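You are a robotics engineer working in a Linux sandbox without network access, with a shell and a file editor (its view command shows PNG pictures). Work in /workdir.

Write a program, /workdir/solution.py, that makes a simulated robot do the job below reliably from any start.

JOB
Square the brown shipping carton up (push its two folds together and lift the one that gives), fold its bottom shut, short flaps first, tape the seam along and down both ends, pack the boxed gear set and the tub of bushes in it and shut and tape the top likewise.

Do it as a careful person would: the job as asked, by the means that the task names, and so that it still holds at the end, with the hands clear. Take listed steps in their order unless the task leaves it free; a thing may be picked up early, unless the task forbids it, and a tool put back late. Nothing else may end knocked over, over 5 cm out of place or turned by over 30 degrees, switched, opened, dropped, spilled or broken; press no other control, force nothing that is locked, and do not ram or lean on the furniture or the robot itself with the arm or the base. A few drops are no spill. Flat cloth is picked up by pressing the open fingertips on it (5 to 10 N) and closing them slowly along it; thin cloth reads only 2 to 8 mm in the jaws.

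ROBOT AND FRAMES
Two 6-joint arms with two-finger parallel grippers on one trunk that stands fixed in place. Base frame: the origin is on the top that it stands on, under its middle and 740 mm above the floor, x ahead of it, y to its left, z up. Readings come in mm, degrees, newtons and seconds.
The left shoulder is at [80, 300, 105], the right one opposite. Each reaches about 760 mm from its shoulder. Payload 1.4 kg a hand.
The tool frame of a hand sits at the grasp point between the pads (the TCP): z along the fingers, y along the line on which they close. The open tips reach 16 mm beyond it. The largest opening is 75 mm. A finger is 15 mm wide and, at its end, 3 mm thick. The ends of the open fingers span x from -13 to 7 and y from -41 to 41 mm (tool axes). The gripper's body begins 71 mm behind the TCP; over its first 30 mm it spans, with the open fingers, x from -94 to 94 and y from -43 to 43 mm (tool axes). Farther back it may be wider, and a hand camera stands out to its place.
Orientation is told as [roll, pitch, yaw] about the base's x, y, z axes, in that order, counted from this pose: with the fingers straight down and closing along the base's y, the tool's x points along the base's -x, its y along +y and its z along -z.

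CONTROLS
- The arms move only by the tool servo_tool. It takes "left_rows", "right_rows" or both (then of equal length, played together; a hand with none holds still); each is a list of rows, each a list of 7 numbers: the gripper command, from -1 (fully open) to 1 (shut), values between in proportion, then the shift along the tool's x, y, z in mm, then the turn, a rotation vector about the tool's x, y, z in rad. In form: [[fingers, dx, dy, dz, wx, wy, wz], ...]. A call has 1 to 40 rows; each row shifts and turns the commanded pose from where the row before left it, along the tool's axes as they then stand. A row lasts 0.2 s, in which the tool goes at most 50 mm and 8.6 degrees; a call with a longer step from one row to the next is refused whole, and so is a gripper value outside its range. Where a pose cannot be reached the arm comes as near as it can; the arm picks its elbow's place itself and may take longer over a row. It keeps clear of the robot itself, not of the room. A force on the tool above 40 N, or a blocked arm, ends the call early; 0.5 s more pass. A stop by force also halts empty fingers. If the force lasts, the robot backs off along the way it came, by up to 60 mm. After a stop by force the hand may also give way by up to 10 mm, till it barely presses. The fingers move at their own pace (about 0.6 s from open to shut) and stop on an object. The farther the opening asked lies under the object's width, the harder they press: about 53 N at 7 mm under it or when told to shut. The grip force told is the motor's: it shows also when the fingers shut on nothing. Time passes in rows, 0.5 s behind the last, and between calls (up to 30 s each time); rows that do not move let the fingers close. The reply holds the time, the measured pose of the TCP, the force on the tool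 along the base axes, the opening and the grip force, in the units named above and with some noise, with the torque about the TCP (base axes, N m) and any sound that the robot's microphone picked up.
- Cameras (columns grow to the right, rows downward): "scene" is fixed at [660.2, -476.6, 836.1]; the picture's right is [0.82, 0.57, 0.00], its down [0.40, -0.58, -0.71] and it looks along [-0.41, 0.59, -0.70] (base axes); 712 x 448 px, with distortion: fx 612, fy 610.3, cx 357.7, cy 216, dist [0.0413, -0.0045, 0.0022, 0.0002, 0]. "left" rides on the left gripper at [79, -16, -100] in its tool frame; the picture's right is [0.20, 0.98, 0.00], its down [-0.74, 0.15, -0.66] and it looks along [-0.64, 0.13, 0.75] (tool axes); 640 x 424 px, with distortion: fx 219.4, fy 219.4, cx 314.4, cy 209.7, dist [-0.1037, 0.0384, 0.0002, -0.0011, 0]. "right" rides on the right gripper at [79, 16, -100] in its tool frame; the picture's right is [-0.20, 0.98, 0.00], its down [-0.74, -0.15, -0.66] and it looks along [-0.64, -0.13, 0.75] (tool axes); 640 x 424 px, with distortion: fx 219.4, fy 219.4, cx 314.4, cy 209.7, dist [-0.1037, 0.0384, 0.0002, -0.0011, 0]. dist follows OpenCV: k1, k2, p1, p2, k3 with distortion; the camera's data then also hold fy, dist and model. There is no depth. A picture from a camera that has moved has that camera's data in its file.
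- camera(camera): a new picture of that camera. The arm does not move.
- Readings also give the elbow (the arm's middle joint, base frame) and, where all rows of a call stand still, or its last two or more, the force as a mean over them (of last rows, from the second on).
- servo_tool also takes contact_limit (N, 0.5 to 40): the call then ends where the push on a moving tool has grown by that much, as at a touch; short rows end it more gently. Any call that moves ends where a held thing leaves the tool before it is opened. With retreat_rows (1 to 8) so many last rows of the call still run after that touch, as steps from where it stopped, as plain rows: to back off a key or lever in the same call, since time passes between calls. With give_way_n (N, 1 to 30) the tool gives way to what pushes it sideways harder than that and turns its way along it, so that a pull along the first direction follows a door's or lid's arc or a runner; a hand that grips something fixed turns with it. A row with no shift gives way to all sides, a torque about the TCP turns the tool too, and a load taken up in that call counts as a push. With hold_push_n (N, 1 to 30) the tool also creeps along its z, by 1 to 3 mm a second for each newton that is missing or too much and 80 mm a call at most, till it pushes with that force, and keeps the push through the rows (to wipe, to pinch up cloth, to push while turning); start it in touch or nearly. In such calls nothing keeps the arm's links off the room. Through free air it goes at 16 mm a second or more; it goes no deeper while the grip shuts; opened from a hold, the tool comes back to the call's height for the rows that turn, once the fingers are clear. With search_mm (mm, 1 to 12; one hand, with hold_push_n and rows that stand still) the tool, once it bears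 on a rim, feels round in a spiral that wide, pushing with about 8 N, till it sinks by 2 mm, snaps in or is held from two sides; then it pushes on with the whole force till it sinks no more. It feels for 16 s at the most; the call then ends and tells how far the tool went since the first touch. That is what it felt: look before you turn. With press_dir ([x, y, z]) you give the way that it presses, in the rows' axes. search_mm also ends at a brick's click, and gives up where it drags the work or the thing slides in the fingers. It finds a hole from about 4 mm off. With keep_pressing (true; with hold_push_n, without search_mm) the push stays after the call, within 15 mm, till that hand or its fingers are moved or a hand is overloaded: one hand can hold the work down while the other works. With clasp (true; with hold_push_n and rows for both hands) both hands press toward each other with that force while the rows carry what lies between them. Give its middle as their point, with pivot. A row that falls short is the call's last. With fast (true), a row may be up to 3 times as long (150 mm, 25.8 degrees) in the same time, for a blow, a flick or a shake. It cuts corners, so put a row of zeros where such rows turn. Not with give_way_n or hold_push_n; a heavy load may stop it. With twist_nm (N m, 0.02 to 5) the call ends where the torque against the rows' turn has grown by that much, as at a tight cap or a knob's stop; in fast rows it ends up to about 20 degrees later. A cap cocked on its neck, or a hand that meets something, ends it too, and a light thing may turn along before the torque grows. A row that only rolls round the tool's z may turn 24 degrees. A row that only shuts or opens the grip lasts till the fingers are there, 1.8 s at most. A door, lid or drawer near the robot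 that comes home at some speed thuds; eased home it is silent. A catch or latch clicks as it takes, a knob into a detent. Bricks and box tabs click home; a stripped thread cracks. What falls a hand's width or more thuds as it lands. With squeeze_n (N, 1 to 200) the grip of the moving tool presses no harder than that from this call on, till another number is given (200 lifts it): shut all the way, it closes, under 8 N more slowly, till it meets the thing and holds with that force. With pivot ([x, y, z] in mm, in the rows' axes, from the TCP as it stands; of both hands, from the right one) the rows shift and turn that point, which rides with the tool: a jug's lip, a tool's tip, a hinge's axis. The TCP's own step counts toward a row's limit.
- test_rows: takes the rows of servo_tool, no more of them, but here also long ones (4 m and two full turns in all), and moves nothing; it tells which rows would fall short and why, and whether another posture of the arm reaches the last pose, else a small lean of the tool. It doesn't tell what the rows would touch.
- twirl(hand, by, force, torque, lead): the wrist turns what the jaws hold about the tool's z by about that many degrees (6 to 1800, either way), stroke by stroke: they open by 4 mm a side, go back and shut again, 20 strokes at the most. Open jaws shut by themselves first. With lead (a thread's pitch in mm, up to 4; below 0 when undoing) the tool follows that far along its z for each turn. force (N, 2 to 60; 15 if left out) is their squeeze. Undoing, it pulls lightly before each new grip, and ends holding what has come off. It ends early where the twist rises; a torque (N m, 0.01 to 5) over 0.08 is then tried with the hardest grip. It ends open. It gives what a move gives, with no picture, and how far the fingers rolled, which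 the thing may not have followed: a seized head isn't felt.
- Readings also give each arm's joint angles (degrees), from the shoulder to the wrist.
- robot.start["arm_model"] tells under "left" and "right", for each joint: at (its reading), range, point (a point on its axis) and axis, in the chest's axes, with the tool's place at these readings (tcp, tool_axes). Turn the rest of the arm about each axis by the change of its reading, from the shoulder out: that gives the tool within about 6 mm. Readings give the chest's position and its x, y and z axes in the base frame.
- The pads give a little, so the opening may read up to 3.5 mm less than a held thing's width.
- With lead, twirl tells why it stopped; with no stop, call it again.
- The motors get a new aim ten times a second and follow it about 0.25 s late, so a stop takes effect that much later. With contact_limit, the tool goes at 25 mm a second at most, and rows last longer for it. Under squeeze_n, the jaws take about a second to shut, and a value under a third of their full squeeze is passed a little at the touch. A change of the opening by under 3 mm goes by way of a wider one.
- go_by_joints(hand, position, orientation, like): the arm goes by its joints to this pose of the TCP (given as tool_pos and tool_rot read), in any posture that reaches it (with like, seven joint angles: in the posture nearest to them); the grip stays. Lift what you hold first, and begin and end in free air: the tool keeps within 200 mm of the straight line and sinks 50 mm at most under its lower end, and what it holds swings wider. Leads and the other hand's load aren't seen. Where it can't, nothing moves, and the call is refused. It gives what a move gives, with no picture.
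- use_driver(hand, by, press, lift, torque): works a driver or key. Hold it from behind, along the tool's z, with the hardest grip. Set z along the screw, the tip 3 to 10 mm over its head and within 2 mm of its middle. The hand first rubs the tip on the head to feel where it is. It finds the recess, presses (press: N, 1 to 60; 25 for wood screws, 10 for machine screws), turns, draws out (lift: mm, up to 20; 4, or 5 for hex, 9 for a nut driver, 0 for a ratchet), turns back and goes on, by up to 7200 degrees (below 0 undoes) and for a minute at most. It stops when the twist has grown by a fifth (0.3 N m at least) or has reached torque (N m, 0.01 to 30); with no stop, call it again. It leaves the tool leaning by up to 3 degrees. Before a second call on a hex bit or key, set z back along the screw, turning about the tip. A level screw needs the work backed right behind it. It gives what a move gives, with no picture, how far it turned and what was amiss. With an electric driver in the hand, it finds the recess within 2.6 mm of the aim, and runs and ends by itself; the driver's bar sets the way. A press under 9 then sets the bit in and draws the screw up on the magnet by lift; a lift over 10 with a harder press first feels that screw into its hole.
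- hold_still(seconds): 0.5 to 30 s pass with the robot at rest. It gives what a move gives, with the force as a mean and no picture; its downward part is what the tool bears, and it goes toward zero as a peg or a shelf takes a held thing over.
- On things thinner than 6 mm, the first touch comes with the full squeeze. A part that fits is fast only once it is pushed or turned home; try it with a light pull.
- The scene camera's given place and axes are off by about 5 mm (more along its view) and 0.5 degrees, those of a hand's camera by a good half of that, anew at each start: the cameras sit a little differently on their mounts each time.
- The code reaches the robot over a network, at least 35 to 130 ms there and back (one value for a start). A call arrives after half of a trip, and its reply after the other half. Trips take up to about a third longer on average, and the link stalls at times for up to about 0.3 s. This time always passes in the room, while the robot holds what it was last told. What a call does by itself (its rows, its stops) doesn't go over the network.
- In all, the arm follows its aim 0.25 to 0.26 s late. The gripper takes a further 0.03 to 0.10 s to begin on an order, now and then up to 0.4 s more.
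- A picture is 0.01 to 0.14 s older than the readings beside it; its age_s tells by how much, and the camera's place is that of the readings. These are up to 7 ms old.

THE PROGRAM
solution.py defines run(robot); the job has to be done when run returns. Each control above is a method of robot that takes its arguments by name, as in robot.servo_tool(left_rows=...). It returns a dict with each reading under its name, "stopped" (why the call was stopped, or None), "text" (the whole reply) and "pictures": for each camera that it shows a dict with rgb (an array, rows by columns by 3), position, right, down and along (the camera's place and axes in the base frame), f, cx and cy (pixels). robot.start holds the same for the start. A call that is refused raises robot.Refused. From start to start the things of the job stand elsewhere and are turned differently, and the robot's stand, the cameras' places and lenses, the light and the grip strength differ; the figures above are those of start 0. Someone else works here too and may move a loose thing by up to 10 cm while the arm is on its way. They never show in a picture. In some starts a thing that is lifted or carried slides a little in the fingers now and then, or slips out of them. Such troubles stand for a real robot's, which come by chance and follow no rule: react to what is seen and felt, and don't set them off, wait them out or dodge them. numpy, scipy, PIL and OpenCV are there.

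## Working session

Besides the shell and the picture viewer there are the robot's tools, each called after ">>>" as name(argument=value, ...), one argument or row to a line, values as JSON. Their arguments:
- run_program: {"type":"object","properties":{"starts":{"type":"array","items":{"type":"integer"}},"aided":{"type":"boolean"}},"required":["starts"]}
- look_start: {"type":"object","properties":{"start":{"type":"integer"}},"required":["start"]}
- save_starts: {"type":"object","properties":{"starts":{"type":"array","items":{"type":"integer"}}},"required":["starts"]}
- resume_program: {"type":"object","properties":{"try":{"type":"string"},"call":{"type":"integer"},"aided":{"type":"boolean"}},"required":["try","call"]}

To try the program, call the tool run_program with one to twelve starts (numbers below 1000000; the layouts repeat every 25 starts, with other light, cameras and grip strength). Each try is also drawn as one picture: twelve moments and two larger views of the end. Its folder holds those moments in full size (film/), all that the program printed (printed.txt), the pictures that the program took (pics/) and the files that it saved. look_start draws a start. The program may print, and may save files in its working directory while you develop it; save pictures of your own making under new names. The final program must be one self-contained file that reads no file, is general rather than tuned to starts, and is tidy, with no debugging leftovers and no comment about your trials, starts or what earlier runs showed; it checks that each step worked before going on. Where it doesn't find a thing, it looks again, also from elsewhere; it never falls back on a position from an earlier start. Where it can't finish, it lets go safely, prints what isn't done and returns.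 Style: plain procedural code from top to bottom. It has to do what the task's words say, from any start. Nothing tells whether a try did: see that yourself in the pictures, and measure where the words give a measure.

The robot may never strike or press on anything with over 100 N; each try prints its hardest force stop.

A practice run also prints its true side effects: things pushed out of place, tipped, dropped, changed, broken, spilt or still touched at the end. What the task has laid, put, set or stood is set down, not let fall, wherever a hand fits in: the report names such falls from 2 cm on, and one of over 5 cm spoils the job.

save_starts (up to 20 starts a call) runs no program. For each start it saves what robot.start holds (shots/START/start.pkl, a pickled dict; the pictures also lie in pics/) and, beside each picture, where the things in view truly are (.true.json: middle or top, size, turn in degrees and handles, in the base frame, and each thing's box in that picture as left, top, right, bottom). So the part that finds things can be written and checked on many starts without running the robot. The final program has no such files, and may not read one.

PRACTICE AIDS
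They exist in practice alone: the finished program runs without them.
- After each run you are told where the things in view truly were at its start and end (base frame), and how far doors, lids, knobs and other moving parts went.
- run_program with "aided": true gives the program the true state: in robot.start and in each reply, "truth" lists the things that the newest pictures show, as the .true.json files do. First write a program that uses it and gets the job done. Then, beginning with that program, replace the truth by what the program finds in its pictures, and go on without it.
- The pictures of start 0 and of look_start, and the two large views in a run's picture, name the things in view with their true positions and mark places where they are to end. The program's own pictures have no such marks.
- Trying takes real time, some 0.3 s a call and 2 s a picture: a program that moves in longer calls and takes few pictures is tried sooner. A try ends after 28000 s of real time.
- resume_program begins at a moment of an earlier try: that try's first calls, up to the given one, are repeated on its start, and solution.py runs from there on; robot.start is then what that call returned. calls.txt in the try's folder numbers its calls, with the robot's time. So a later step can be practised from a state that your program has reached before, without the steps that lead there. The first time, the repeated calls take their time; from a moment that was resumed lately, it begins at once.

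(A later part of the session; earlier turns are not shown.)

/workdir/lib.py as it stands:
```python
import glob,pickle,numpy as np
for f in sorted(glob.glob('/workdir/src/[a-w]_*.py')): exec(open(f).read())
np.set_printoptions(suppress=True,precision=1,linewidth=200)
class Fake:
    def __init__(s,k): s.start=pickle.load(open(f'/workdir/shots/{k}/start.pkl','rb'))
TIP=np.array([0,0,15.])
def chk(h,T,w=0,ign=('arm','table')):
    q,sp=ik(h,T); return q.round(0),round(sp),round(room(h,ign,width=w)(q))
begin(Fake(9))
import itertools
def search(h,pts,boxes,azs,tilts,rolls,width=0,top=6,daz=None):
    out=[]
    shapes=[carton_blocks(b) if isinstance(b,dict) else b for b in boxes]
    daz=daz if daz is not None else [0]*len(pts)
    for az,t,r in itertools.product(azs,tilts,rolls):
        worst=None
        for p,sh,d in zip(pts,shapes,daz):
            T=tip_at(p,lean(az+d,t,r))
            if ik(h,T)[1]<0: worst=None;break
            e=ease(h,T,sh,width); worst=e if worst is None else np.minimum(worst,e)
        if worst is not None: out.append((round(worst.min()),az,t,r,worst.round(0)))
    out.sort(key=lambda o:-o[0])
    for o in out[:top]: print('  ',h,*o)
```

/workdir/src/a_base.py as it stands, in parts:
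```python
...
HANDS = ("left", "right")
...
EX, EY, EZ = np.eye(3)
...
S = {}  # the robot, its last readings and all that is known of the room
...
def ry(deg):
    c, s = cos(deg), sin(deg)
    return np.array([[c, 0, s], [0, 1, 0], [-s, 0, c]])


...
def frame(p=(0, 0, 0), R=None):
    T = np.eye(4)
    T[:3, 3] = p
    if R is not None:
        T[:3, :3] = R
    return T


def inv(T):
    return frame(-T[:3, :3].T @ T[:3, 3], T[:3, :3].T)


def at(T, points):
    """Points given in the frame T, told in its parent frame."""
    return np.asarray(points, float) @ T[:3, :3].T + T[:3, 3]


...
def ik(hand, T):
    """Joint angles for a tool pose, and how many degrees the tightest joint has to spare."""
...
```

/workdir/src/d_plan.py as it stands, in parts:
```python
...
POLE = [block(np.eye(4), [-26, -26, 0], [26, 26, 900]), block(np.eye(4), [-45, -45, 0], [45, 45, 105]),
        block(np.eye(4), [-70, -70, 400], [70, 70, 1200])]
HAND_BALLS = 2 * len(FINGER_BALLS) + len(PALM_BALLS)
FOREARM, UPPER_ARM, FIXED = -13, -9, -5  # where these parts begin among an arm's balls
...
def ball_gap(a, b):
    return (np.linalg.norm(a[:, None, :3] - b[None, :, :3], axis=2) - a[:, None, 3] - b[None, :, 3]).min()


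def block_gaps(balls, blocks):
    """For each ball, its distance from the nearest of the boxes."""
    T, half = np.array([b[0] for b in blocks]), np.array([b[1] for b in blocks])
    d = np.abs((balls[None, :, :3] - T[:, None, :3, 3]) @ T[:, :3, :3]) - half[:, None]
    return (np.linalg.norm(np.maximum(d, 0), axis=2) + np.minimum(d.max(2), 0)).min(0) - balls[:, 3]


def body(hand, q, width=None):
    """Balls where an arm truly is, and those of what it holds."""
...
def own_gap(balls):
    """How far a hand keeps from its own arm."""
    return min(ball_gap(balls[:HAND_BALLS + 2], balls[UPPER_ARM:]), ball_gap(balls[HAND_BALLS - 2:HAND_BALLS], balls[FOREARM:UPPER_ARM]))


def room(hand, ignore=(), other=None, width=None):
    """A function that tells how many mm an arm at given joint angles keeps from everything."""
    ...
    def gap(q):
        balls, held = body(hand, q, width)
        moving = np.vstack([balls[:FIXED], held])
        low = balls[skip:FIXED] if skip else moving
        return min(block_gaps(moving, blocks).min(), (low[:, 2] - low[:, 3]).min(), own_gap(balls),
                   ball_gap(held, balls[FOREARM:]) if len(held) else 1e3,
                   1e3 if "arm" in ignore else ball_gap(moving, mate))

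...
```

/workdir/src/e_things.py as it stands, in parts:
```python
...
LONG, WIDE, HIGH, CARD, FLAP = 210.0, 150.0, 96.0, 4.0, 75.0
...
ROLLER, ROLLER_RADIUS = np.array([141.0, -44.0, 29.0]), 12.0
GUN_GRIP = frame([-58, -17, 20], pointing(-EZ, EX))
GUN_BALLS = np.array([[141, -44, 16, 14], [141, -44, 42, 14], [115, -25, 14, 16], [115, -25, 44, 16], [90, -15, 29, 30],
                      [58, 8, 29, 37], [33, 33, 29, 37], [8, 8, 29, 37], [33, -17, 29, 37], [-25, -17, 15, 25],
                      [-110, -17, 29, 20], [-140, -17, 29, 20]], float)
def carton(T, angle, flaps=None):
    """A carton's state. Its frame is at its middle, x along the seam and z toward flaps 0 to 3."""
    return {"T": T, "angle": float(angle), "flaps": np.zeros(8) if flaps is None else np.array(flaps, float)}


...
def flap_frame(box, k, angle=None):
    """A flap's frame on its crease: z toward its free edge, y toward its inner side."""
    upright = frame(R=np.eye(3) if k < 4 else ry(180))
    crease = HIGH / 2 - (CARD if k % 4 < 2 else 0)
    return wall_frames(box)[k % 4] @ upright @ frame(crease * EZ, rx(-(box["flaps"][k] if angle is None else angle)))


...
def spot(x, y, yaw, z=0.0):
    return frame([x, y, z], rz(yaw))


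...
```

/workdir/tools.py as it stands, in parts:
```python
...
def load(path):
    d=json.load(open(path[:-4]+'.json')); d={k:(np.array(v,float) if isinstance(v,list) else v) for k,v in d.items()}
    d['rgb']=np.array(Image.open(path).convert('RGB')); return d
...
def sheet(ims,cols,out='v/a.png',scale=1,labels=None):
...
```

```bash
cd /workdir; cat src/z_early.txt; python3 -c "
import json
d=json.load(open('shots/9/pics/000_scene.true.json')) if __import__('os').path.exists('shots/9/pics/000_scene.true.json') else None
import glob; print(glob.glob('shots/9/pics/*'))
for t in (d['things'] if d else []): print(t)
"; ls runs/006_start9 runs/006_start9/pics; cat tools.py
```

```text
import pickle, time
LOG=[]
def begin(robot):
    S.update(robot=robot, now=robot.start, cmd={}, grip={})
    for h in HANDS:
        S['cmd'][h]=read_pose(h); S['grip'][h]=1-2*robot.start[h+'_opening']/75 if robot.start[h+'_grasp_force']<5 else 1
        S['grip'][h]=float(np.clip(S['grip'][h],-1,1))
def gj(h,T):
    o=Rotation.from_matrix(T[:3,:3]@DOWN).as_euler('xyz',degrees=True)
    S['now']=S['robot'].go_by_joints(hand=h,position=T[:3,3].tolist(),orientation=o.tolist()); S['cmd'][h]=T
def play(paths,**kw):
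    n=max(len(p) for p in paths.values())
    for k in range(0,n,40):
        rows={}
        for h,p in paths.items():
            p=list(p)+[p[-1]]*(n-len(p)); rr=[]
            for T in p[k:k+40]:
                D=inv(S['cmd'][h])@T; S['cmd'][h]=T
                rr.append([S['grip'][h],*D[:3,3].tolist(),*turn_vector(D[:3,:3]).tolist()])
            rows[h+'_rows']=rr
        S['now']=S['robot'].servo_tool(**rows,**kw)
        if S['now']['stopped']:
            print('STOP',S['now']['t'],S['now']['stopped'])
            for h in paths: S['cmd'][h]=read_pose(h)
            return False
    return True
def line(step=30,deg=7,kw={},**goals):
    n=1
    for h,T in goals.items():
        d,a=apart(S['cmd'][h],T); n=max(n,int(np.ceil(d/step)),int(np.ceil(a/deg)))
    return play({h:[between(S['cmd'][h],T,(i+1)/n) for i in range(n)] for h,T in goals.items()},**kw)
def jmove(**goals):
    qs={h:(ik(h,S['cmd'][h])[0], ik(h,T)[0] if np.ndim(T)==2 else np.array(T,float)) for h,T in goals.items()}
    n=1
    while True:
        P={h:[fk(h,a+(b-a)*(i+1)/n) for i in range(n)] for h,(a,b) in qs.items()}
        st=np.array([apart(a,b) for h,p in P.items() for a,b in zip([S['cmd'][h]]+p,p)]).max(0)
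        if st[0]<45 and st[1]<8: break
        n+=1
    return play(P)
def fingers(**w):
    for h,x in w.items(): S['grip'][h]=1-2*x/75
    play({h:[S['cmd'][h]] for h in w})
def snap(*cams):
    for c in cams:
        r=S['robot'].camera(camera=c); p=dict(r['pictures'][c])
        LOG.append(dict(cam=c,pic=p,now={k:v for k,v in S['now'].items() if k not in('pictures','text','truth')},truth=r.get('truth'),cmd=dict(S['cmd'])))
        S['truth']=r.get('truth')
    return p
def dump(): pickle.dump(LOG,open('log.pkl','wb'))
def show(h,tag=''):
    n=S['now']; q=joints(h); qc=ik(h,S['cmd'][h])[0]
    print(tag,n['t'],h[0],'cmd',S['cmd'][h][:3,3].round(0),'d',(read_pose(h)-S['cmd'][h])[:3,3].round(1),'dq',(q-qc).round(1),'F',n[h+'_ft_force'],n[h+'_wrist_torque'],n[h+'_opening'])
np.set_printoptions(suppress=True,linewidth=200)
['shots/9/pics/000_scene.png', 'shots/9/pics/000_left.json', 'shots/9/pics/000_left.png', 'shots/9/pics/000_scene.json', 'shots/9/pics/000_scene.true.json', 'shots/9/pics/000_right.true.json', 'shots/9/pics/000_right.png', 'shots/9/pics/000_left.true.json', 'shots/9/pics/000_right.json']
{'name': 'brown shipping carton', 'centre': [215.0, 140.0, 2.0], 'size': [210.0, 96.0, 4.0], 'yaw': 90.0, 'tilt': 0, 'foot_top_z': [0.0, 4.0], 'box': [287, 233, 376, 299]}
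{'name': 'boxed gear set', 'centre': [346.0, -104.0, 18.0], 'size': [104.0, 54.0, 36.0], 'yaw': 88.0, 'tilt': 0, 'foot_top_z': [0.0, 36.0], 'box': [316, 343, 374, 402]}
{'name': 'brown shipping carton inside', 'top': [257.0, 140.0, 79.0], 'size': [198.0, 138.0], 'yaw': 90.0}
{'name': 'tub of bushes', 'centre': [132.0, -51.0, 19.0], 'size': [55.0, 55.0, 38.0], 'yaw': 80.0, 'tilt': 0, 'foot_top_z': [0.0, 38.0], 'box': [223, 282, 258, 321]}
{'name': 'brown shipping carton back bottom flap', 'centre': [301.0, 290.0, 11.0], 'handles': [[331.0, 324.0, 11.0]], 'moves': 'turns', 'axis': [0.0, 1.0, 0.0], 'pivot': [263.0, 290.0, 11.0], 'now': 0.0, 'shut_open': [90.0, 0.0], 'box': [375, 163, 454, 247]}
{'name': 'blue plug', 'centre': [325.0, -444.0, 7.0], 'size': [15.0, 13.0, 37.0], 'yaw': -90.0, 'tilt': 90, 'foot_top_z': [0.0, 13.0]}
{'name': 'brown shipping carton back wall', 'centre': [215.0, 290.0, 11.0], 'moves': 'turns', 'axis': [1.0, 0.0, 0.0], 'pivot': [215.0, 395.0, 9.0], 'now': 178.0, 'shut_open': [90.0, 0.0], 'box': [328, 148, 420, 234]}
{'name': 'brown shipping carton front bottom flap', 'centre': [301.0, 140.0, 2.0], 'handles': [[331.0, 106.0, 2.0]], 'moves': 'turns', 'axis': [0.0, -1.0, 0.0], 'pivot': [263.0, 140.0, 2.0], 'now': 0.0, 'shut_open': [90.0, 0.0], 'box': [337, 229, 425, 314]}
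{'name': 'brown shipping carton left bottom flap', 'centre': [297.0, 110.0, 8.0], 'handles': [[327.0, 134.0, 9.0]], 'moves': 'turns', 'axis': [0.0, 1.0, 0.03], 'pivot': [259.0, 110.0, 8.0], 'now': 0.0, 'shut_open': [90.0, 0.0], 'box': [335, 234, 410, 312]}
{'name': 'blue plug', 'centre': [325.0, -496.0, 7.0], 'size': [15.0, 13.0, 37.0], 'yaw': -90.0, 'tilt': 90, 'foot_top_z': [0.0, 13.0]}
{'name': 'brown shipping carton left wall', 'centre': [215.0, 110.0, 8.0], 'moves': 'turns', 'axis': [1.0, 0.0, 0.0], 'pivot': [215.0, 185.0, 9.0], 'now': 2.0, 'shut_open': [90.0, 0.0], 'box': [289, 217, 373, 296]}
{'name': 'brown shipping carton back top flap', 'centre': [129.0, 290.0, 11.0], 'handles': [[99.0, 290.0, 11.0]], 'moves': 'turns', 'axis': [0.0, -1.0, 0.0], 'pivot': [167.0, 290.0, 11.0], 'now': 0.0, 'shut_open': [90.0, 0.0], 'box': [294, 138, 375, 215]}
{'name': 'blue motor lead', 'centre': [201.0, -470.0, 3.0], 'corners': [[299.0, -496.0, 7.0], [299.0, -444.0, 7.0], [122.0, -452.0, 2.0], [119.0, -490.0, 2.0]], 'top_z': 7.0}
{'name': 'brown shipping carton front top flap', 'centre': [129.0, 140.0, 2.0], 'handles': [[99.0, 140.0, 2.0]], 'moves': 'turns', 'axis': [0.0, 1.0, 0.0], 'pivot': [167.0, 140.0, 2.0], 'now': 0.0, 'shut_open': [90.0, 0.0], 'box': [252, 204, 329, 276]}
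{'name': 'brown shipping carton left top flap', 'centre': [133.0, 110.0, 8.0], 'handles': [[103.0, 110.0, 8.0]], 'moves': 'turns', 'axis': [0.0, -1.0, -0.03], 'pivot': [171.0, 110.0, 8.0], 'now': 0.0, 'shut_open': [90.0, 0.0], 'box': [253, 204, 329, 276]}
{'name': 'red tape gun', 'centre': [186.0, 541.0, 29.0], 'size': [307.0, 125.0, 58.0], 'yaw': -170.0, 'tilt': 0, 'foot_top_z': [0.0, 58.0], 'handles': [[275.0, 574.0, 29.0]], 'box': [353, 71, 486, 129]}
runs/006_start9:
calls.txt
film
film.png
log.pkl
out.txt
pics
printed.txt
solution.py
state_gun.pkl

runs/006_start9/pics:
000_left.json
000_left.png
000_right.json
000_right.png
000_scene.json
000_scene.png
005_left.json
005_left.png
010_left.json
010_left.png
012_left.json
012_left.png
022_left.json
022_left.png
023_scene.json
023_scene.png
import numpy as np, json, cv2, glob, pickle, os
from PIL import Image, ImageDraw
def load(path):
    d=json.load(open(path[:-4]+'.json')); d={k:(np.array(v,float) if isinstance(v,list) else v) for k,v in d.items()}
    d['rgb']=np.array(Image.open(path).convert('RGB')); return d
def proj(p,X):
    X=np.asarray(X,float)-p['position']
    z=X@p['along']; x=X@p['right']/z; y=X@p['down']/z
    k1,k2,p1,p2,k3=p['dist']; r2=x*x+y*y; s=1+k1*r2+k2*r2*r2+k3*r2**3
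    u=p['f']*(x*s+2*p1*x*y+p2*(r2+2*x*x))+p['cx']; v=p['fy']*(y*s+p1*(r2+2*y*y)+2*p2*x*y)+p['cy']
    return np.stack([np.where(z>1,u,-1e4),v],-1)
def ortho(p,o,ex,ey,w,h,s):
    a,b=np.meshgrid(np.arange(w)/s,np.arange(h)/s)
    X=np.array(o)+a[...,None]*np.array(ex)+b[...,None]*np.array(ey)
    uv=proj(p,X).astype(np.float32)
    return cv2.remap(p['rgb'],uv[...,0],uv[...,1],cv2.INTER_CUBIC)
def sheet(ims,cols,out='v/a.png',scale=1,labels=None):
    ims=[Image.open(i).convert('RGB') if isinstance(i,str) else (Image.fromarray(i) if isinstance(i,np.ndarray) else i) for i in ims]
    ims=[i.resize((int(i.width*scale),int(i.height*scale)),Image.LANCZOS) for i in ims]
    w=max(i.width for i in ims); h=max(i.height for i in ims)
    W=Image.new('RGB',(w*min(cols,len(ims)),h*((len(ims)+cols-1)//cols)))
    d=ImageDraw.Draw(W)
    for k,i in enumerate(ims):
        W.paste(i,(w*(k%cols),h*(k//cols)))
        if labels: d.text((w*(k%cols)+3,h*(k//cols)+2),str(labels[k]),fill=(255,255,0))
    W.save(out)
```

View /workdir/start0/pics/000_scene.png

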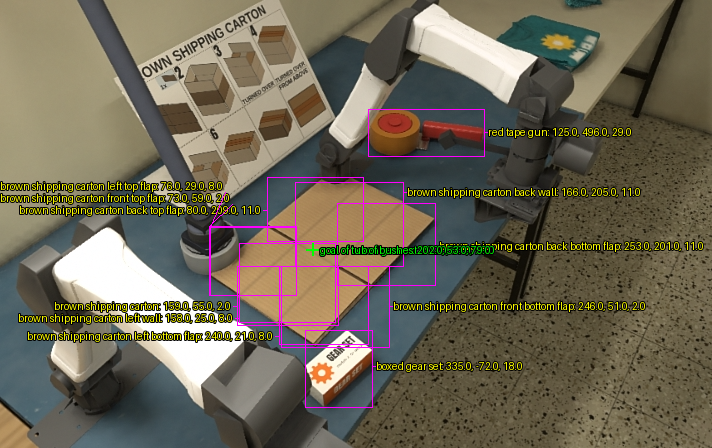

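```bash
cd /workdir; python3 -c "
from tools import *
sheet(['runs/006_start9/pics/%s.png'%n for n in ['005_left','010_left','022_left','023_scene']],2,scale=1.0)
"; sed -n '/^def trial/,$p' runs/006_start9/solution.py; ls v; cat runs/038_start9/out.txt
```

```text
def trial(robot):
    begin(Counted(robot)); cal9()
    for h in HANDS: anchor(h)
    h='left'
    G=frame([186,541,0],rz(-170))
    grip=frame([-58,-17,20],pointing([0,0,-1],[1,0,0]))
    follow({h:[true_ik(h,frame([0,0,70])@G@grip)[0]]}); show(h); settle(h); show(h); snap(h)
    straight({h:G@grip},12); show(h); settle(h); show(h); snap(h)
    jaws({h:0}); show(h); tell(); snap(h)
    for z in (20,40,60,80,100,80,100):
        straight({h:frame([0,0,z])@G@grip},10); show(h); say(felt_torques(h)*1000); tell()
    snap(h,'scene'); mark('gun')
a.png
cal9_left.npy
cal9_right.npy
e_square0.py
m0.png
m12.png
m18.png
m6.png
mall.png
s0.png
fold left [9, 42, 37, 17]
fold right [32, 48, 37, 19]
   T  [227.   4. 124.] rpy [  0.   0. 101.] a 87.4 [146. 148.  -2.  -1.  -0.  -0.   1.  -0.]
 103 216.8 l aim [213.  60. 137.] d [-23.5  18.7  -3.3] push [-0.2  3.6 -4.2] 0.0 
 103 216.8 r aim [238. -64. 137.] d [-9.8 -9.1 -4.8] push [ 0.7 -6.   5. ] 0.0 
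   T  [227.   4. 124.] rpy [  0.   0. 101.] a 87.4 [146. 148.  -2.  -1.  -0.  -0.   1.   0.]
   T  [227.   5. 124.] rpy [  0.  -0. 101.] a 87.4 [92. 94. -1. -1. -0. -0.  1.  0.]
MARK short call 106 t 220.2
easiest left 30 [-90.  58. -80.]
easiest right 30 [ 50.  58. 135.]
ANCHOR left [ 0.1 -0.2  0.3  7.8 -0.5  0.1]
ANCHOR right [-1.6  1.7 -1.5  4.   1.4 -4.1]
slack 7.2
  on [ 9. -5. 20.] [ 6. -3. 25.]
  on [-10.  -8.  19.] [ 9. -4. 23.]
   T  [213.   9. 124.] rpy [-0. -0. 42.] a 92.4 [88. 90. -1. -1. -0. -0.  1.  0.]
   T  [214.   9. 124.] rpy [-0.  0. 42.] a 92.3 [88. 90. -1. -1. -0. -0.  1.  0.]
easiest left 27 [-65.  58. -80.]
easiest right 27 [90. 42. 35.]
slack 6.2
  on [ 9. -5. 17.] [ 0. -7. 18.]
  on [10. -7. 17.] [-9. -4. 19.]
   T  [238. -71. 124.] rpy [ 0. -0.  5.] a 87.4 [88. 90. -1. -1. -0. -0.  1.  0.]
   T  [238. -71. 124.] rpy [0. 0. 4.] a 87.4 [88. 90. -1. -1. -0. -0.  1.  0.]
MARK yawed call 123 t 266.4
fold left [33, 46, 53, 38]
fold right [-20, 16, 38, 38]
Traceback (most recent call last):
  File "solution.py", line 1003, in run
    try: trial(robot)
  File "solution.py", line 1054, in trial
    fold_pair((2,3),93,48,(65,55),45); snap('scene'); tell(); true_find()
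  File "solution.py", line 943, in fold_pair
    travel(h, shifted(paths[h][0], -20 * normals[h][0]), margin=14)
  File "solution.py", line 569, in travel
    raise Trouble("a pose is out of the %s arm's reach" % hand)
<run_path>.Trouble: a pose is out of the right arm's reach


real 73
```

View /workdir/v/a.png

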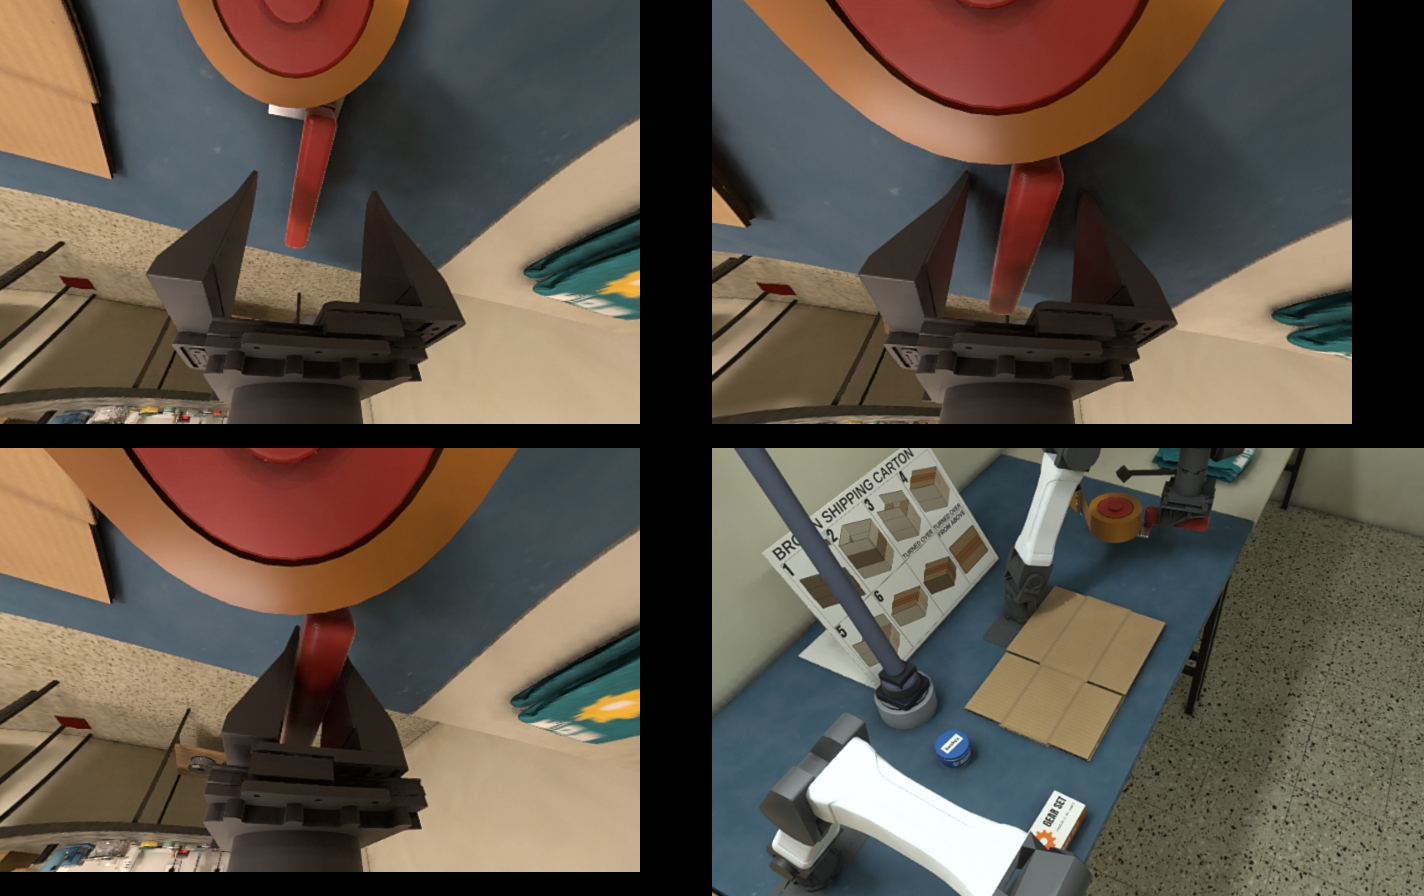

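```bash
cd /workdir; cat > t8.py <<'E'
exec(open('lib.py').read())
def gun_at(seam,u,z,leanf):
    # seam: frame on the top face, x along travel
    R=ry(leanf)@np.column_stack([-EZ,-EX,EY])
    return seam@frame([u,0,z],R)@frame(-ROLLER)
def way(seam,last=42):
    e=LONG/2+CARD+12
    return [gun_at(seam,*a) for a in [(-e-10,-50,0),(-e,0,5),(-e+12,12,15),(0,12,20),(e-12,12,35),(e,0,last),(e,-50,last),(e+10,-50,15)]]
def heldballs(grip): 
    b=GUN_BALLS.copy(); b[:,:3]=at(inv(grip),b[:,:3]); return b
if __name__=='__main__':
  for h in HANDS:
   for top in (175,104):
    out=[]
    for pitch in (-30,-15,0,15,30):
      grip=GUN_GRIP@frame(R=ry(pitch)); S['held'][h]=heldballs(grip); gap=room(h,('arm',),width=22)
      for x in (200,230,260):
        for y in range(-160,161,40):
          for yaw in range(-180,180,15):
            P=[G@grip for G in way(spot(x,y,yaw,top))]
            sp=99
            for T in P:
                sp=min(sp,ik(h,T)[1])
                if sp<3: break
            if sp<3: continue
            g=min(gap(ik(h,T)[0]) for T in P)
            out.append((round(min(2*sp,g)),pitch,x,y,yaw,round(sp),round(g)))
    out.sort(reverse=True); print(h,top,len([o for o in out if o[0]>12]))
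    for p in (-30,-15,0,15,30): print('   ',[o[:1]+o[2:5] for o in out if o[1]==p][:9],p)
E
time python3 t8.py
```

```text
left 175 11
    [(15, 260, -120, -15), (14, 260, -80, 0), (14, 260, -120, 0), (14, 260, -160, 0), (14, 260, -160, -15), (14, 230, -160, -15), (-4, 260, -80, -15), (-6, 260, 120, 45), (-6, 260, 0, 15)] -30
    [(22, 260, 160, 30), (15, 260, 120, 15), (14, 260, 120, 30), (12, 260, 160, 45), (10, 260, 160, 60), (9, 230, 160, 45), (7, 260, 80, 0), (7, 260, -80, 0), (6, 260, 0, -15)] -15
    [(16, 260, 160, 30), (15, 260, 120, 15), (11, 260, 80, 0), (1, 230, 160, 30), (-4, 260, 160, 60), (-4, 260, 80, 15), (-5, 260, 160, 45), (-5, 260, 120, 30), (-7, 260, 40, 0)] 0
    [(-1, 260, 160, 90), (-1, 260, 120, 90), (-2, 260, 160, 45), (-6, 260, 80, 90), (-16, 260, 120, 30), (-20, 260, 80, 30), (-22, 260, 120, 45), (-24, 230, 160, 45), (-26, 230, 120, 30)] 15
    [(-9, 260, 120, 75), (-32, 260, 40, 60), (-33, 260, 80, 60), (-45, 260, 40, 45), (-45, 260, 0, 45), (-45, 260, -40, 45), (-58, 230, 80, 60), (-58, 230, 40, 60), (-70, 230, -40, 45)] 30
left 104 23
    [] -30
    [(30, 260, -160, 0), (28, 260, -120, 0), (27, 230, -160, -15), (22, 260, 120, 45), (20, 260, -80, 0), (17, 260, 80, 45), (17, 260, 80, 30), (15, 260, 160, 60), (15, 260, -120, -15)] -15
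    [(26, 260, 160, 45), (20, 230, 160, 45), (17, 260, 120, 45), (17, 260, 120, 30), (17, 260, -80, 0), (16, 260, 160, 60), (16, 260, 160, 30), (16, 260, -120, 0), (16, 260, -160, 0)] 0
    [(18, 260, 160, 45), (17, 260, 120, 30), (7, 230, 160, 45), (-1, 260, 160, 90), (-1, 260, 120, 90), (-2, 260, 80, 30), (-4, 260, 80, 15), (-4, 260, 40, 15), (-6, 260, 80, 90)] 15
    [(14, 260, 160, 90), (13, 260, 120, 90), (8, 260, 80, 90), (-8, 260, 80, 75), (-9, 260, 160, 75), (-9, 260, 120, 75), (-13, 260, 40, 75), (-17, 260, 0, 75), (-25, 260, 120, 60)] 30
right 175 0
    [(-17, 260, 160, -180), (-22, 260, 160, 120), (-23, 260, 160, -165), (-25, 260, 120, 120), (-27, 260, 80, 120), (-27, 260, 40, 120), (-30, 260, 120, -180), (-35, 260, 160, 135), (-36, 260, 80, 165)] -30
    [(-17, 260, 40, 105), (-18, 260, 0, 105), (-25, 260, -40, 105), (-28, 200, 0, -165), (-33, 230, -40, 105), (-34, 260, 120, -165), (-34, 260, -160, 135), (-34, 260, -160, 120), (-35, 260, 120, 120)] -15
    [(4, 260, -40, -165), (-4, 230, -40, -165), (-10, 260, -80, -180), (-15, 230, 40, -150), (-18, 260, -160, 90), (-21, 260, -120, 90), (-23, 260, -80, 90), (-23, 200, 40, -150), (-28, 260, 0, -165)] 0
    [(-10, 260, -80, -180), (-28, 230, 0, -165), (-28, 200, 0, -165), (-34, 260, -120, 165), (-34, 230, -120, 165), (-42, 200, -40, -180), (-45, 260, -160, 150), (-49, 260, -120, 150), (-50, 260, -40, -180)] 15
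    [(-42, 200, -40, -180), (-56, 200, 0, -180), (-56, 200, -40, 165), (-58, 260, -80, 165), (-58, 230, -80, 165), (-66, 260, -120, 150), (-75, 260, 0, 165), (-75, 260, -80, 150), (-76, 260, -40, 165)] 30
right 104 3
    [] -30
    [(-12, 260, 40, 105), (-12, 260, 0, 105), (-18, 260, 80, 105), (-26, 230, 160, -150), (-28, 260, -160, 120), (-29, 230, 80, 105), (-30, 260, 120, -165), (-30, 260, -80, 150), (-30, 200, -40, 165)] -15
    [(16, 260, -80, -180), (11, 230, -40, -165), (6, 260, 80, -150), (6, 230, 40, -150), (5, 260, 0, -165), (1, 230, -120, 165), (-1, 260, -120, 165), (-2, 260, -160, 90), (-3, 260, -120, 90)] 0
    [(30, 260, -40, -165), (18, 260, -80, -180), (12, 200, 0, -150), (5, 260, 0, -165), (1, 230, -120, 165), (-1, 260, -120, 165), (-9, 200, 40, -150), (-10, 230, 0, -165), (-11, 260, -40, -180)] 15
    [(8, 260, -80, -180), (8, 230, -80, -180), (-5, 260, -120, 165), (-5, 230, -120, 165), (-10, 230, 0, -165), (-14, 260, -40, -180), (-17, 200, 0, -165), (-25, 230, -40, -180), (-25, 200, -40, -180)] 30
real	0m6.971s
user	0m7.056s
sys	0m0.036s
```

```bash
cd /workdir; cat > t9.py <<'E'
__name__='x'
exec(open('t8.py').read())
h='left'
for top,pitch,x,y,yaw in [(175,-15,238,-71,4),(175,-25,238,-71,4),(175,-20,240,-140,-5),(104,-20,240,-140,-5),(175,-15,250,150,35)]:
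    grip=GUN_GRIP@frame(R=ry(pitch)); S['held'][h]=heldballs(grip); print(top,pitch,x,y,yaw)
    for G in way(spot(x,y,yaw,top)):
        T=G@grip; q,sp=ik(h,T); balls,held=body(h,q,22); mv=np.vstack([balls[:FIXED],held])
        print('  ',T[:3,3].round(),T[:3,2].round(2),q.round(),round(sp),'pole',round(block_gaps(mv,POLE).min()),'own',round(own_gap(balls)),'held',round(ball_gap(held,balls[FOREARM:])))
E
python3 t9.py
```

```text
175 -15 238 -71 4
   [ 81. -91. 324.] [ 0.1 -1.   0.3] [-88. -27. 139. -37.   2.   0.] 36 pole -5 own 160 held 217
   [108. -89. 376.] [ 0.1 -1.   0.3] [-81. -28. 128. -25.  -4.  -6.] 47 pole -13 own 167 held 216
   [155. -86. 386.] [ 0.1 -1.   0.2] [-69. -25. 124. -23. -13. -19.] 51 pole 35 own 161 held 209
   [281. -77. 383.] [ 0.2 -1.   0.2] [-44. -11. 115. -32. -35. -31.] 53 pole 121 own 139 held 185
   [439. -66. 365.] [ 0.2 -0.9  0.2] [-28.  16.  91. -36. -48. -50.] 40 pole 152 own 112 held 156
   [472. -64. 341.] [ 0.2 -0.9  0.2] [-26.  23.  88. -37. -49. -56.] 39 pole 158 own 105 held 151
   [472. -64. 291.] [ 0.2 -0.9  0.2] [-26.  25.  96. -48. -49. -56.] 39 pole 160 own 106 held 150
   [395. -69. 324.] [ 0.1 -1.   0.2] [-31.  10. 109. -52. -48. -32.] 36 pole 150 own 127 held 167
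175 -25 238 -71 4
   [ 81. -91. 324.] [ 0.1 -0.9  0.4] [-88. -23. 146. -59.   1.   1.] 29 pole -4 own 133 held 199
   [108. -89. 376.] [ 0.1 -0.9  0.4] [-81. -26. 136. -45.  -2.  -7.] 39 pole -15 own 162 held 202
   [155. -86. 386.] [ 0.2 -0.9  0.4] [-71. -24. 132. -42.  -8. -20.] 43 pole 32 own 164 held 199
   [281. -77. 383.] [ 0.2 -0.9  0.4] [-46. -10. 124. -50. -28. -35.] 38 pole 121 own 143 held 175
   [439. -66. 365.] [ 0.3 -0.9  0.3] [-30.  15. 100. -52. -38. -55.] 36 pole 149 own 119 held 150
   [472. -64. 341.] [ 0.3 -0.9  0.3] [-27.  21.  97. -52. -39. -60.] 36 pole 154 own 115 held 147
   [472. -64. 291.] [ 0.3 -0.9  0.3] [-27.  25. 104. -62. -39. -60.] 26 pole 156 own 114 held 144
   [395. -69. 324.] [ 0.2 -0.9  0.4] [-33.  14. 115. -72. -42. -40.] 16 pole 145 own 125 held 151
175 -20 240 -140 -5
   [  82. -135.  324.] [-0.1 -0.9  0.3] [-82. -14. 136. -53. -12.  -4.] 35 pole 5 own 159 held 203
   [ 109. -138.  376.] [-0.1 -0.9  0.3] [-77. -14. 124. -41. -15. -11.] 47 pole 3 own 163 held 203
   [ 156. -142.  386.] [ 0.  -0.9  0.3] [-68. -11. 119. -39. -20. -23.] 49 pole 44 own 156 held 196
   [ 282. -153.  383.] [ 0.  -0.9  0.3] [-51.   6. 105. -43. -35. -35.] 45 pole 106 own 137 held 175
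   [ 439. -166.  365.] [ 0.1 -0.9  0.3] [-37.  33.  71. -37. -43. -53.] 45 pole 138 own 115 held 153
   [ 472. -169.  341.] [ 0.1 -1.   0.2] [-36.  40.  64. -35. -44. -58.] 40 pole 156 own 110 held 150
   [ 472. -169.  291.] [ 0.1 -1.   0.2] [-36.  42.  73. -46. -44. -58.] 42 pole 160 own 110 held 149
   [ 395. -163.  324.] [ 0.  -0.9  0.3] [-40.  28.  91. -57. -46. -37.] 31 pole 127 own 125 held 159
104 -20 240 -140 -5
   [  82. -135.  253.] [-0.1 -0.9  0.3] [-82.  -4. 146. -73. -12.  -4.] 15 pole 17 own 126 held 195
   [ 109. -138.  305.] [-0.1 -0.9  0.3] [-77. -10. 138. -58. -15. -11.] 30 pole 35 own 153 held 198
   [ 156. -142.  315.] [ 0.  -0.9  0.3] [-68.  -7. 132. -56. -20. -23.] 32 pole 62 own 155 held 192
   [ 282. -153.  312.] [ 0.  -0.9  0.3] [-51.   9. 117. -59. -35. -35.] 29 pole 110 own 136 held 173
   [ 439. -166.  294.] [ 0.1 -0.9  0.3] [-37.  36.  83. -52. -43. -53.] 36 pole 143 own 115 held 152
   [ 472. -169.  270.] [ 0.1 -1.   0.2] [-36.  43.  76. -50. -44. -58.] 38 pole 163 own 110 held 148
   [ 472. -169.  220.] [ 0.1 -1.   0.2] [-36.  47.  81. -58. -44. -58.] 30 pole 174 own 110 held 147
   [ 395. -163.  253.] [ 0.  -0.9  0.3] [-40.  34.  99. -71. -46. -37.] 17 pole 133 own 124 held 157
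175 -15 250 150 35
   [126.  52. 324.] [ 0.6 -0.8  0.3] [-107.  -58.  151.  -26.   50.   18.] 24 pole 17 own 132 held 120
   [148.  68. 376.] [ 0.6 -0.8  0.3] [-97. -59. 137.  -9.  41.   8.] 29 pole 28 own 155 held 149
   [187.  95. 386.] [ 0.6 -0.8  0.2] [-67. -62. 133.   4.  15. -12.] 26 pole 66 own 163 held 157
   [290. 167. 383.] [ 0.6 -0.7  0.2] [  3. -49. 135. -19. -51. -39.] 37 pole 146 own 114 held 156
   [420. 258. 365.] [ 0.7 -0.7  0.2] [ 21. -12. 124. -51. -64. -62.] 24 pole 170 own 80 held 121
   [447. 277. 341.] [ 0.7 -0.7  0.2] [ 22.  -4. 122. -54. -65. -67.] 23 pole 183 own 75 held 117
   [447. 277. 291.] [ 0.7 -0.7  0.2] [ 22.  -0. 130. -67. -65. -67.] 21 pole 191 own 76 held 117
   [383. 232. 324.] [ 0.6 -0.8  0.2] [ 18. -19. 140. -67. -65. -49.] 21 pole 165 own 95 held 130
```

```bash
cd /workdir; sed -i 's/\[-70, -70, 400\], \[70, 70, 1200\]/[-70, -70, 600], [70, 70, 1200]/' src/d_plan.py
cat > t9.py <<'E'
exec(open('lib.py').read())
def standing(x,y,yaw,top,fl):
    return carton(spot(x,y,yaw,top-52),90,fl)
for top in (175,104):
  for y in (-40,-80,-120):
    print('top',top,'y',y)
    b=lambda a: standing(255,y,0,top,[90,90,a,a,0,0,0,0])
    for a in (0,45):
        search('right',[at(flap_frame(b(a),2),[30,-CARD,48])],[b(a)],range(0,181,15),range(10,80,10),range(-180,180,30),top=3)
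    print(' hold'); 
    for u in (65,-65): search('right',[np.array([255+u,y,top+2])],[b(90)],[0,15,30,45,135,150,165,180],range(0,80,10),(0,180),width=75,top=3)
E
python3 t9.py
```

```text
top 175 y -40
   right 47 75 60 30 [ 47. 226. 172.  77.  48.]
   right 45 60 60 60 [ 58. 191. 162.  92.  45.]
   right 45 75 50 30 [ 49. 230. 174.  90.  45.]
   right 47 45 40 90 [ 67. 142. 171. 134.  47.]
   right 47 45 50 120 [ 89. 129. 167. 131.  47.]
   right 47 60 40 90 [ 60. 153. 175. 112.  47.]
 hold
   right 50 45 30 180 [ 52. 183. 181. 118.  50.]
   right 49 30 30 180 [ 49. 165. 180. 122.  50.]
   right 41 15 30 180 [ 41. 146. 180. 128.  50.]
   right 47 30 40 180 [ 54.  59. 176. 141.  47.]
   right 47 45 40 180 [ 66.  86. 173. 122.  47.]
   right 45 45 30 180 [ 45.  93. 178. 122.  50.]
top 175 y -80
   right 45 60 60 60 [ 61. 210. 165.  70.  45.]
   right 43 60 70 60 [ 43. 203. 162.  56.  48.]
   right 43 60 70 90 [ 45. 207. 164.  64.  43.]
   right 47 45 40 90 [ 59. 158. 168. 122.  47.]
   right 47 45 50 120 [ 80. 154. 164. 119.  47.]
   right 47 60 40 90 [ 50. 174. 174. 101.  47.]
 hold
   right 50 30 30 180 [ 51. 183. 180. 120.  50.]
   right 50 45 30 180 [ 52. 198. 180. 118.  50.]
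   right 44 15 30 180 [ 44. 158. 181. 126.  50.]
   right 47 30 40 180 [ 50.  82. 170. 115.  47.]
   right 47 45 40 180 [ 60.  96. 167.  92.  47.]
   right 41 45 30 180 [ 41. 100. 174. 100.  50.]
top 175 y -120
   right 42 60 60 60 [ 42. 195. 171.  56.  45.]
   right 39 60 60 30 [ 39. 187. 169.  62.  41.]
   right 39 60 60 90 [ 44. 200. 172.  70.  39.]
   right 47 45 40 90 [ 50. 181. 167. 108.  47.]
   right 47 45 50 120 [ 69. 184. 163. 106.  47.]
   right 47 60 50 120 [ 54. 218. 171.  96.  47.]
 hold
   right 50 30 30 180 [ 50. 206. 179. 119.  50.]
   right 50 45 30 180 [ 50. 214. 180. 117.  50.]
   right 46 15 30 180 [ 46. 178. 180. 124.  50.]
   right 47 45 40 180 [ 53. 118. 158.  66.  47.]
   right 45 30 40 180 [ 45. 107. 162.  87.  47.]
   right 39 30 50 180 [ 58.  95. 153.  67.  39.]
top 104 y -40
   right 47 75 60 30 [ 47. 226. 119.  75.  48.]
   right 46 90 60 0 [ 46. 226. 116.  71.  48.]
   right 45 75 50 30 [ 49. 230. 137.  92.  45.]
   right 47 45 30 90 [ 70. 152. 168. 139.  47.]
   right 47 45 40 90 [ 70. 142. 162. 140.  47.]
   right 47 45 50 120 [ 67. 129. 157. 139.  47.]
 hold
   right 50 0 30 180 [ 61. 138. 144. 147.  50.]
   right 50 15 30 180 [ 74. 139. 144. 141.  50.]
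   right 50 30 30 180 [ 82. 154. 144. 135.  50.]
   right 50 30 30 180 [ 68.  59. 144. 119.  50.]
   right 50 45 30 180 [ 76.  91. 144. 102.  50.]
   right 49 30 20 180 [ 51.  61. 147. 131.  49.]
top 104 y -80
   right 48 75 60 30 [ 49. 217. 119.  59.  48.]
   right 45 60 60 60 [ 51. 210. 134.  73.  45.]
   right 45 75 50 30 [ 59. 219. 137.  77.  45.]
   right 48 60 30 60 [ 63. 193. 163. 122.  48.]
   right 47 45 30 90 [ 68. 164. 168. 130.  47.]
   right 47 45 40 90 [ 75. 158. 162. 129.  47.]
 hold
   right 50 0 30 180 [ 66. 139. 144. 146.  50.]
   right 50 15 30 180 [ 77. 148. 144. 139.  50.]
   right 50 30 30 180 [ 83. 169. 144. 133.  50.]
   right 50 15 30 180 [ 54.  61. 144. 115.  50.]
   right 50 30 30 180 [ 65.  93. 144.  94.  50.]
   right 50 45 30 180 [ 72.  93. 144.  70.  50.]
top 104 y -120
   right 45 60 60 60 [ 51. 198. 134.  63.  45.]
   right 41 60 50 60 [ 62. 203. 154.  76.  41.]
   right 41 60 60 30 [ 50. 192. 119.  62.  41.]
   right 48 60 30 60 [ 53. 211. 163. 111.  48.]
   right 47 45 30 90 [ 61. 183. 168. 120.  47.]
   right 47 45 40 90 [ 75. 181. 162. 115.  47.]
 hold
   right 50 0 30 180 [ 69. 149. 144. 143.  50.]
   right 50 15 30 180 [ 78. 164. 144. 130.  50.]
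   right 50 30 30 180 [ 83. 190. 144. 112.  50.]
   right 50 15 30 180 [ 52.  97. 144.  90.  50.]
   right 50 30 30 180 [ 61. 105. 144.  61.  50.]
   right 49 45 20 180 [ 50. 111. 147.  57.  49.]
```

```bash
cd /workdir; sed -i 's/for pitch in (-30,-15,0,15,30)/for pitch in (-15,0,15,30)/; s/for p in (-30,-15,0,15,30)/for p in (-15,0,15,30)/; s/for x in (200,230,260)/for x in (200,230,250)/' t8.py; python3 t8.py
```

```text
left 175 22
    [(40, 250, 160, 45), (35, 250, 160, 60), (28, 250, -160, 0), (20, 230, 160, 45), (19, 250, 120, 45), (18, 250, -80, 0), (18, 250, -120, 0), (17, 230, 160, 60), (16, 250, 160, 30)] -15
    [(32, 250, 160, 60), (25, 250, 160, 45), (25, 230, 160, 60), (22, 250, 120, 45), (22, 250, -120, 0), (20, 230, 160, 45), (18, 250, -80, 0), (15, 250, 160, 30), (14, 200, 80, 0)] 0
    [(23, 250, 160, 90), (22, 250, 120, 45), (21, 250, 160, 45), (16, 250, 120, 90), (11, 230, 160, 45), (10, 250, 160, 75), (9, 230, 120, 45), (8, 250, 0, 75), (7, 250, 120, 30)] 15
    [(7, 250, 120, 75), (6, 250, 80, 60), (3, 250, 40, 60), (-7, 250, 40, 45), (-9, 250, 0, 45), (-9, 250, -40, 45), (-14, 230, 80, 60), (-14, 230, 40, 60), (-26, 230, -40, 45)] 30
left 104 31
    [(28, 250, -160, 0), (27, 230, -160, -15), (19, 250, 120, 45), (18, 250, -120, 0), (15, 250, -80, 0), (9, 250, -120, -15), (9, 230, -160, 0), (8, 250, 80, 45), (7, 250, 160, 45)] -15
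    [(32, 250, 160, 60), (29, 250, -160, 0), (25, 250, 160, 45), (25, 230, 160, 60), (22, 250, 120, 45), (22, 250, -120, 0), (20, 230, 160, 45), (15, 250, 160, 30), (15, 250, -80, 0)] 0
    [(30, 250, 120, 90), (29, 250, 80, 90), (29, 250, 40, 90), (23, 250, 160, 90), (22, 250, 120, 45), (21, 250, 160, 45), (20, 230, 160, 45), (19, 230, 120, 90), (19, 230, 80, 90)] 15
    [(30, 250, 40, 75), (28, 250, 120, 75), (27, 250, 80, 75), (26, 250, 0, 75), (19, 250, 120, 90), (15, 230, 40, 75), (13, 250, 160, 75), (13, 230, 0, 75), (10, 250, 120, 60)] 30
right 175 1
    [(-12, 230, 80, -150), (-13, 250, -40, -180), (-17, 200, 0, -165), (-18, 250, 40, 105), (-20, 250, 0, 105), (-20, 250, -40, 105), (-22, 250, 40, -165), (-25, 230, -40, -180), (-25, 200, -40, -180)] -15
    [(16, 250, -80, -180), (11, 230, -40, -165), (8, 250, -40, -165), (6, 230, 40, -150), (1, 230, -120, 165), (-1, 250, 80, -150), (-1, 250, -120, 165), (-3, 250, 0, -165), (-9, 200, 40, -150)] 0
    [(12, 250, -80, -180), (1, 230, -120, 165), (-1, 250, -120, 165), (-10, 230, 0, -165), (-13, 250, -40, -180), (-17, 200, 0, -165), (-25, 230, -40, -180), (-25, 200, -40, -180), (-26, 230, -160, 150)] 15
    [(-25, 200, -40, -180), (-30, 250, 40, 165), (-30, 230, -80, 165), (-35, 250, -40, 150), (-35, 200, -40, 165), (-36, 250, -80, 165), (-37, 200, 0, -180), (-42, 250, 0, 150), (-42, 250, -40, 165)] 30
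right 104 3
    [(-18, 250, 40, 105), (-22, 250, 80, 105), (-26, 230, 160, -150), (-29, 230, 80, 105), (-30, 250, 160, -150), (-30, 250, -80, 150), (-30, 200, -40, 165), (-31, 250, -40, 165), (-31, 230, -40, 165)] -15
    [(16, 250, -80, -180), (11, 230, -40, -165), (6, 230, 40, -150), (1, 230, -120, 165), (-1, 250, 80, -150), (-1, 250, -120, 165), (-3, 250, 0, -165), (-9, 200, 40, -150), (-10, 230, 0, -165)] 0
    [(19, 250, -40, -165), (12, 250, -80, -180), (12, 200, 0, -150), (1, 230, -120, 165), (-1, 250, -120, 165), (-3, 250, 0, -165), (-9, 200, 40, -150), (-10, 230, 0, -165), (-13, 250, -40, -180)] 15
    [(17, 250, -80, -180), (9, 230, -80, -180), (1, 230, -120, 165), (-1, 250, -120, 165), (-10, 230, 0, -165), (-13, 250, -40, -180), (-17, 200, 0, -165), (-25, 230, -40, -180), (-25, 200, -40, -180)] 30
```

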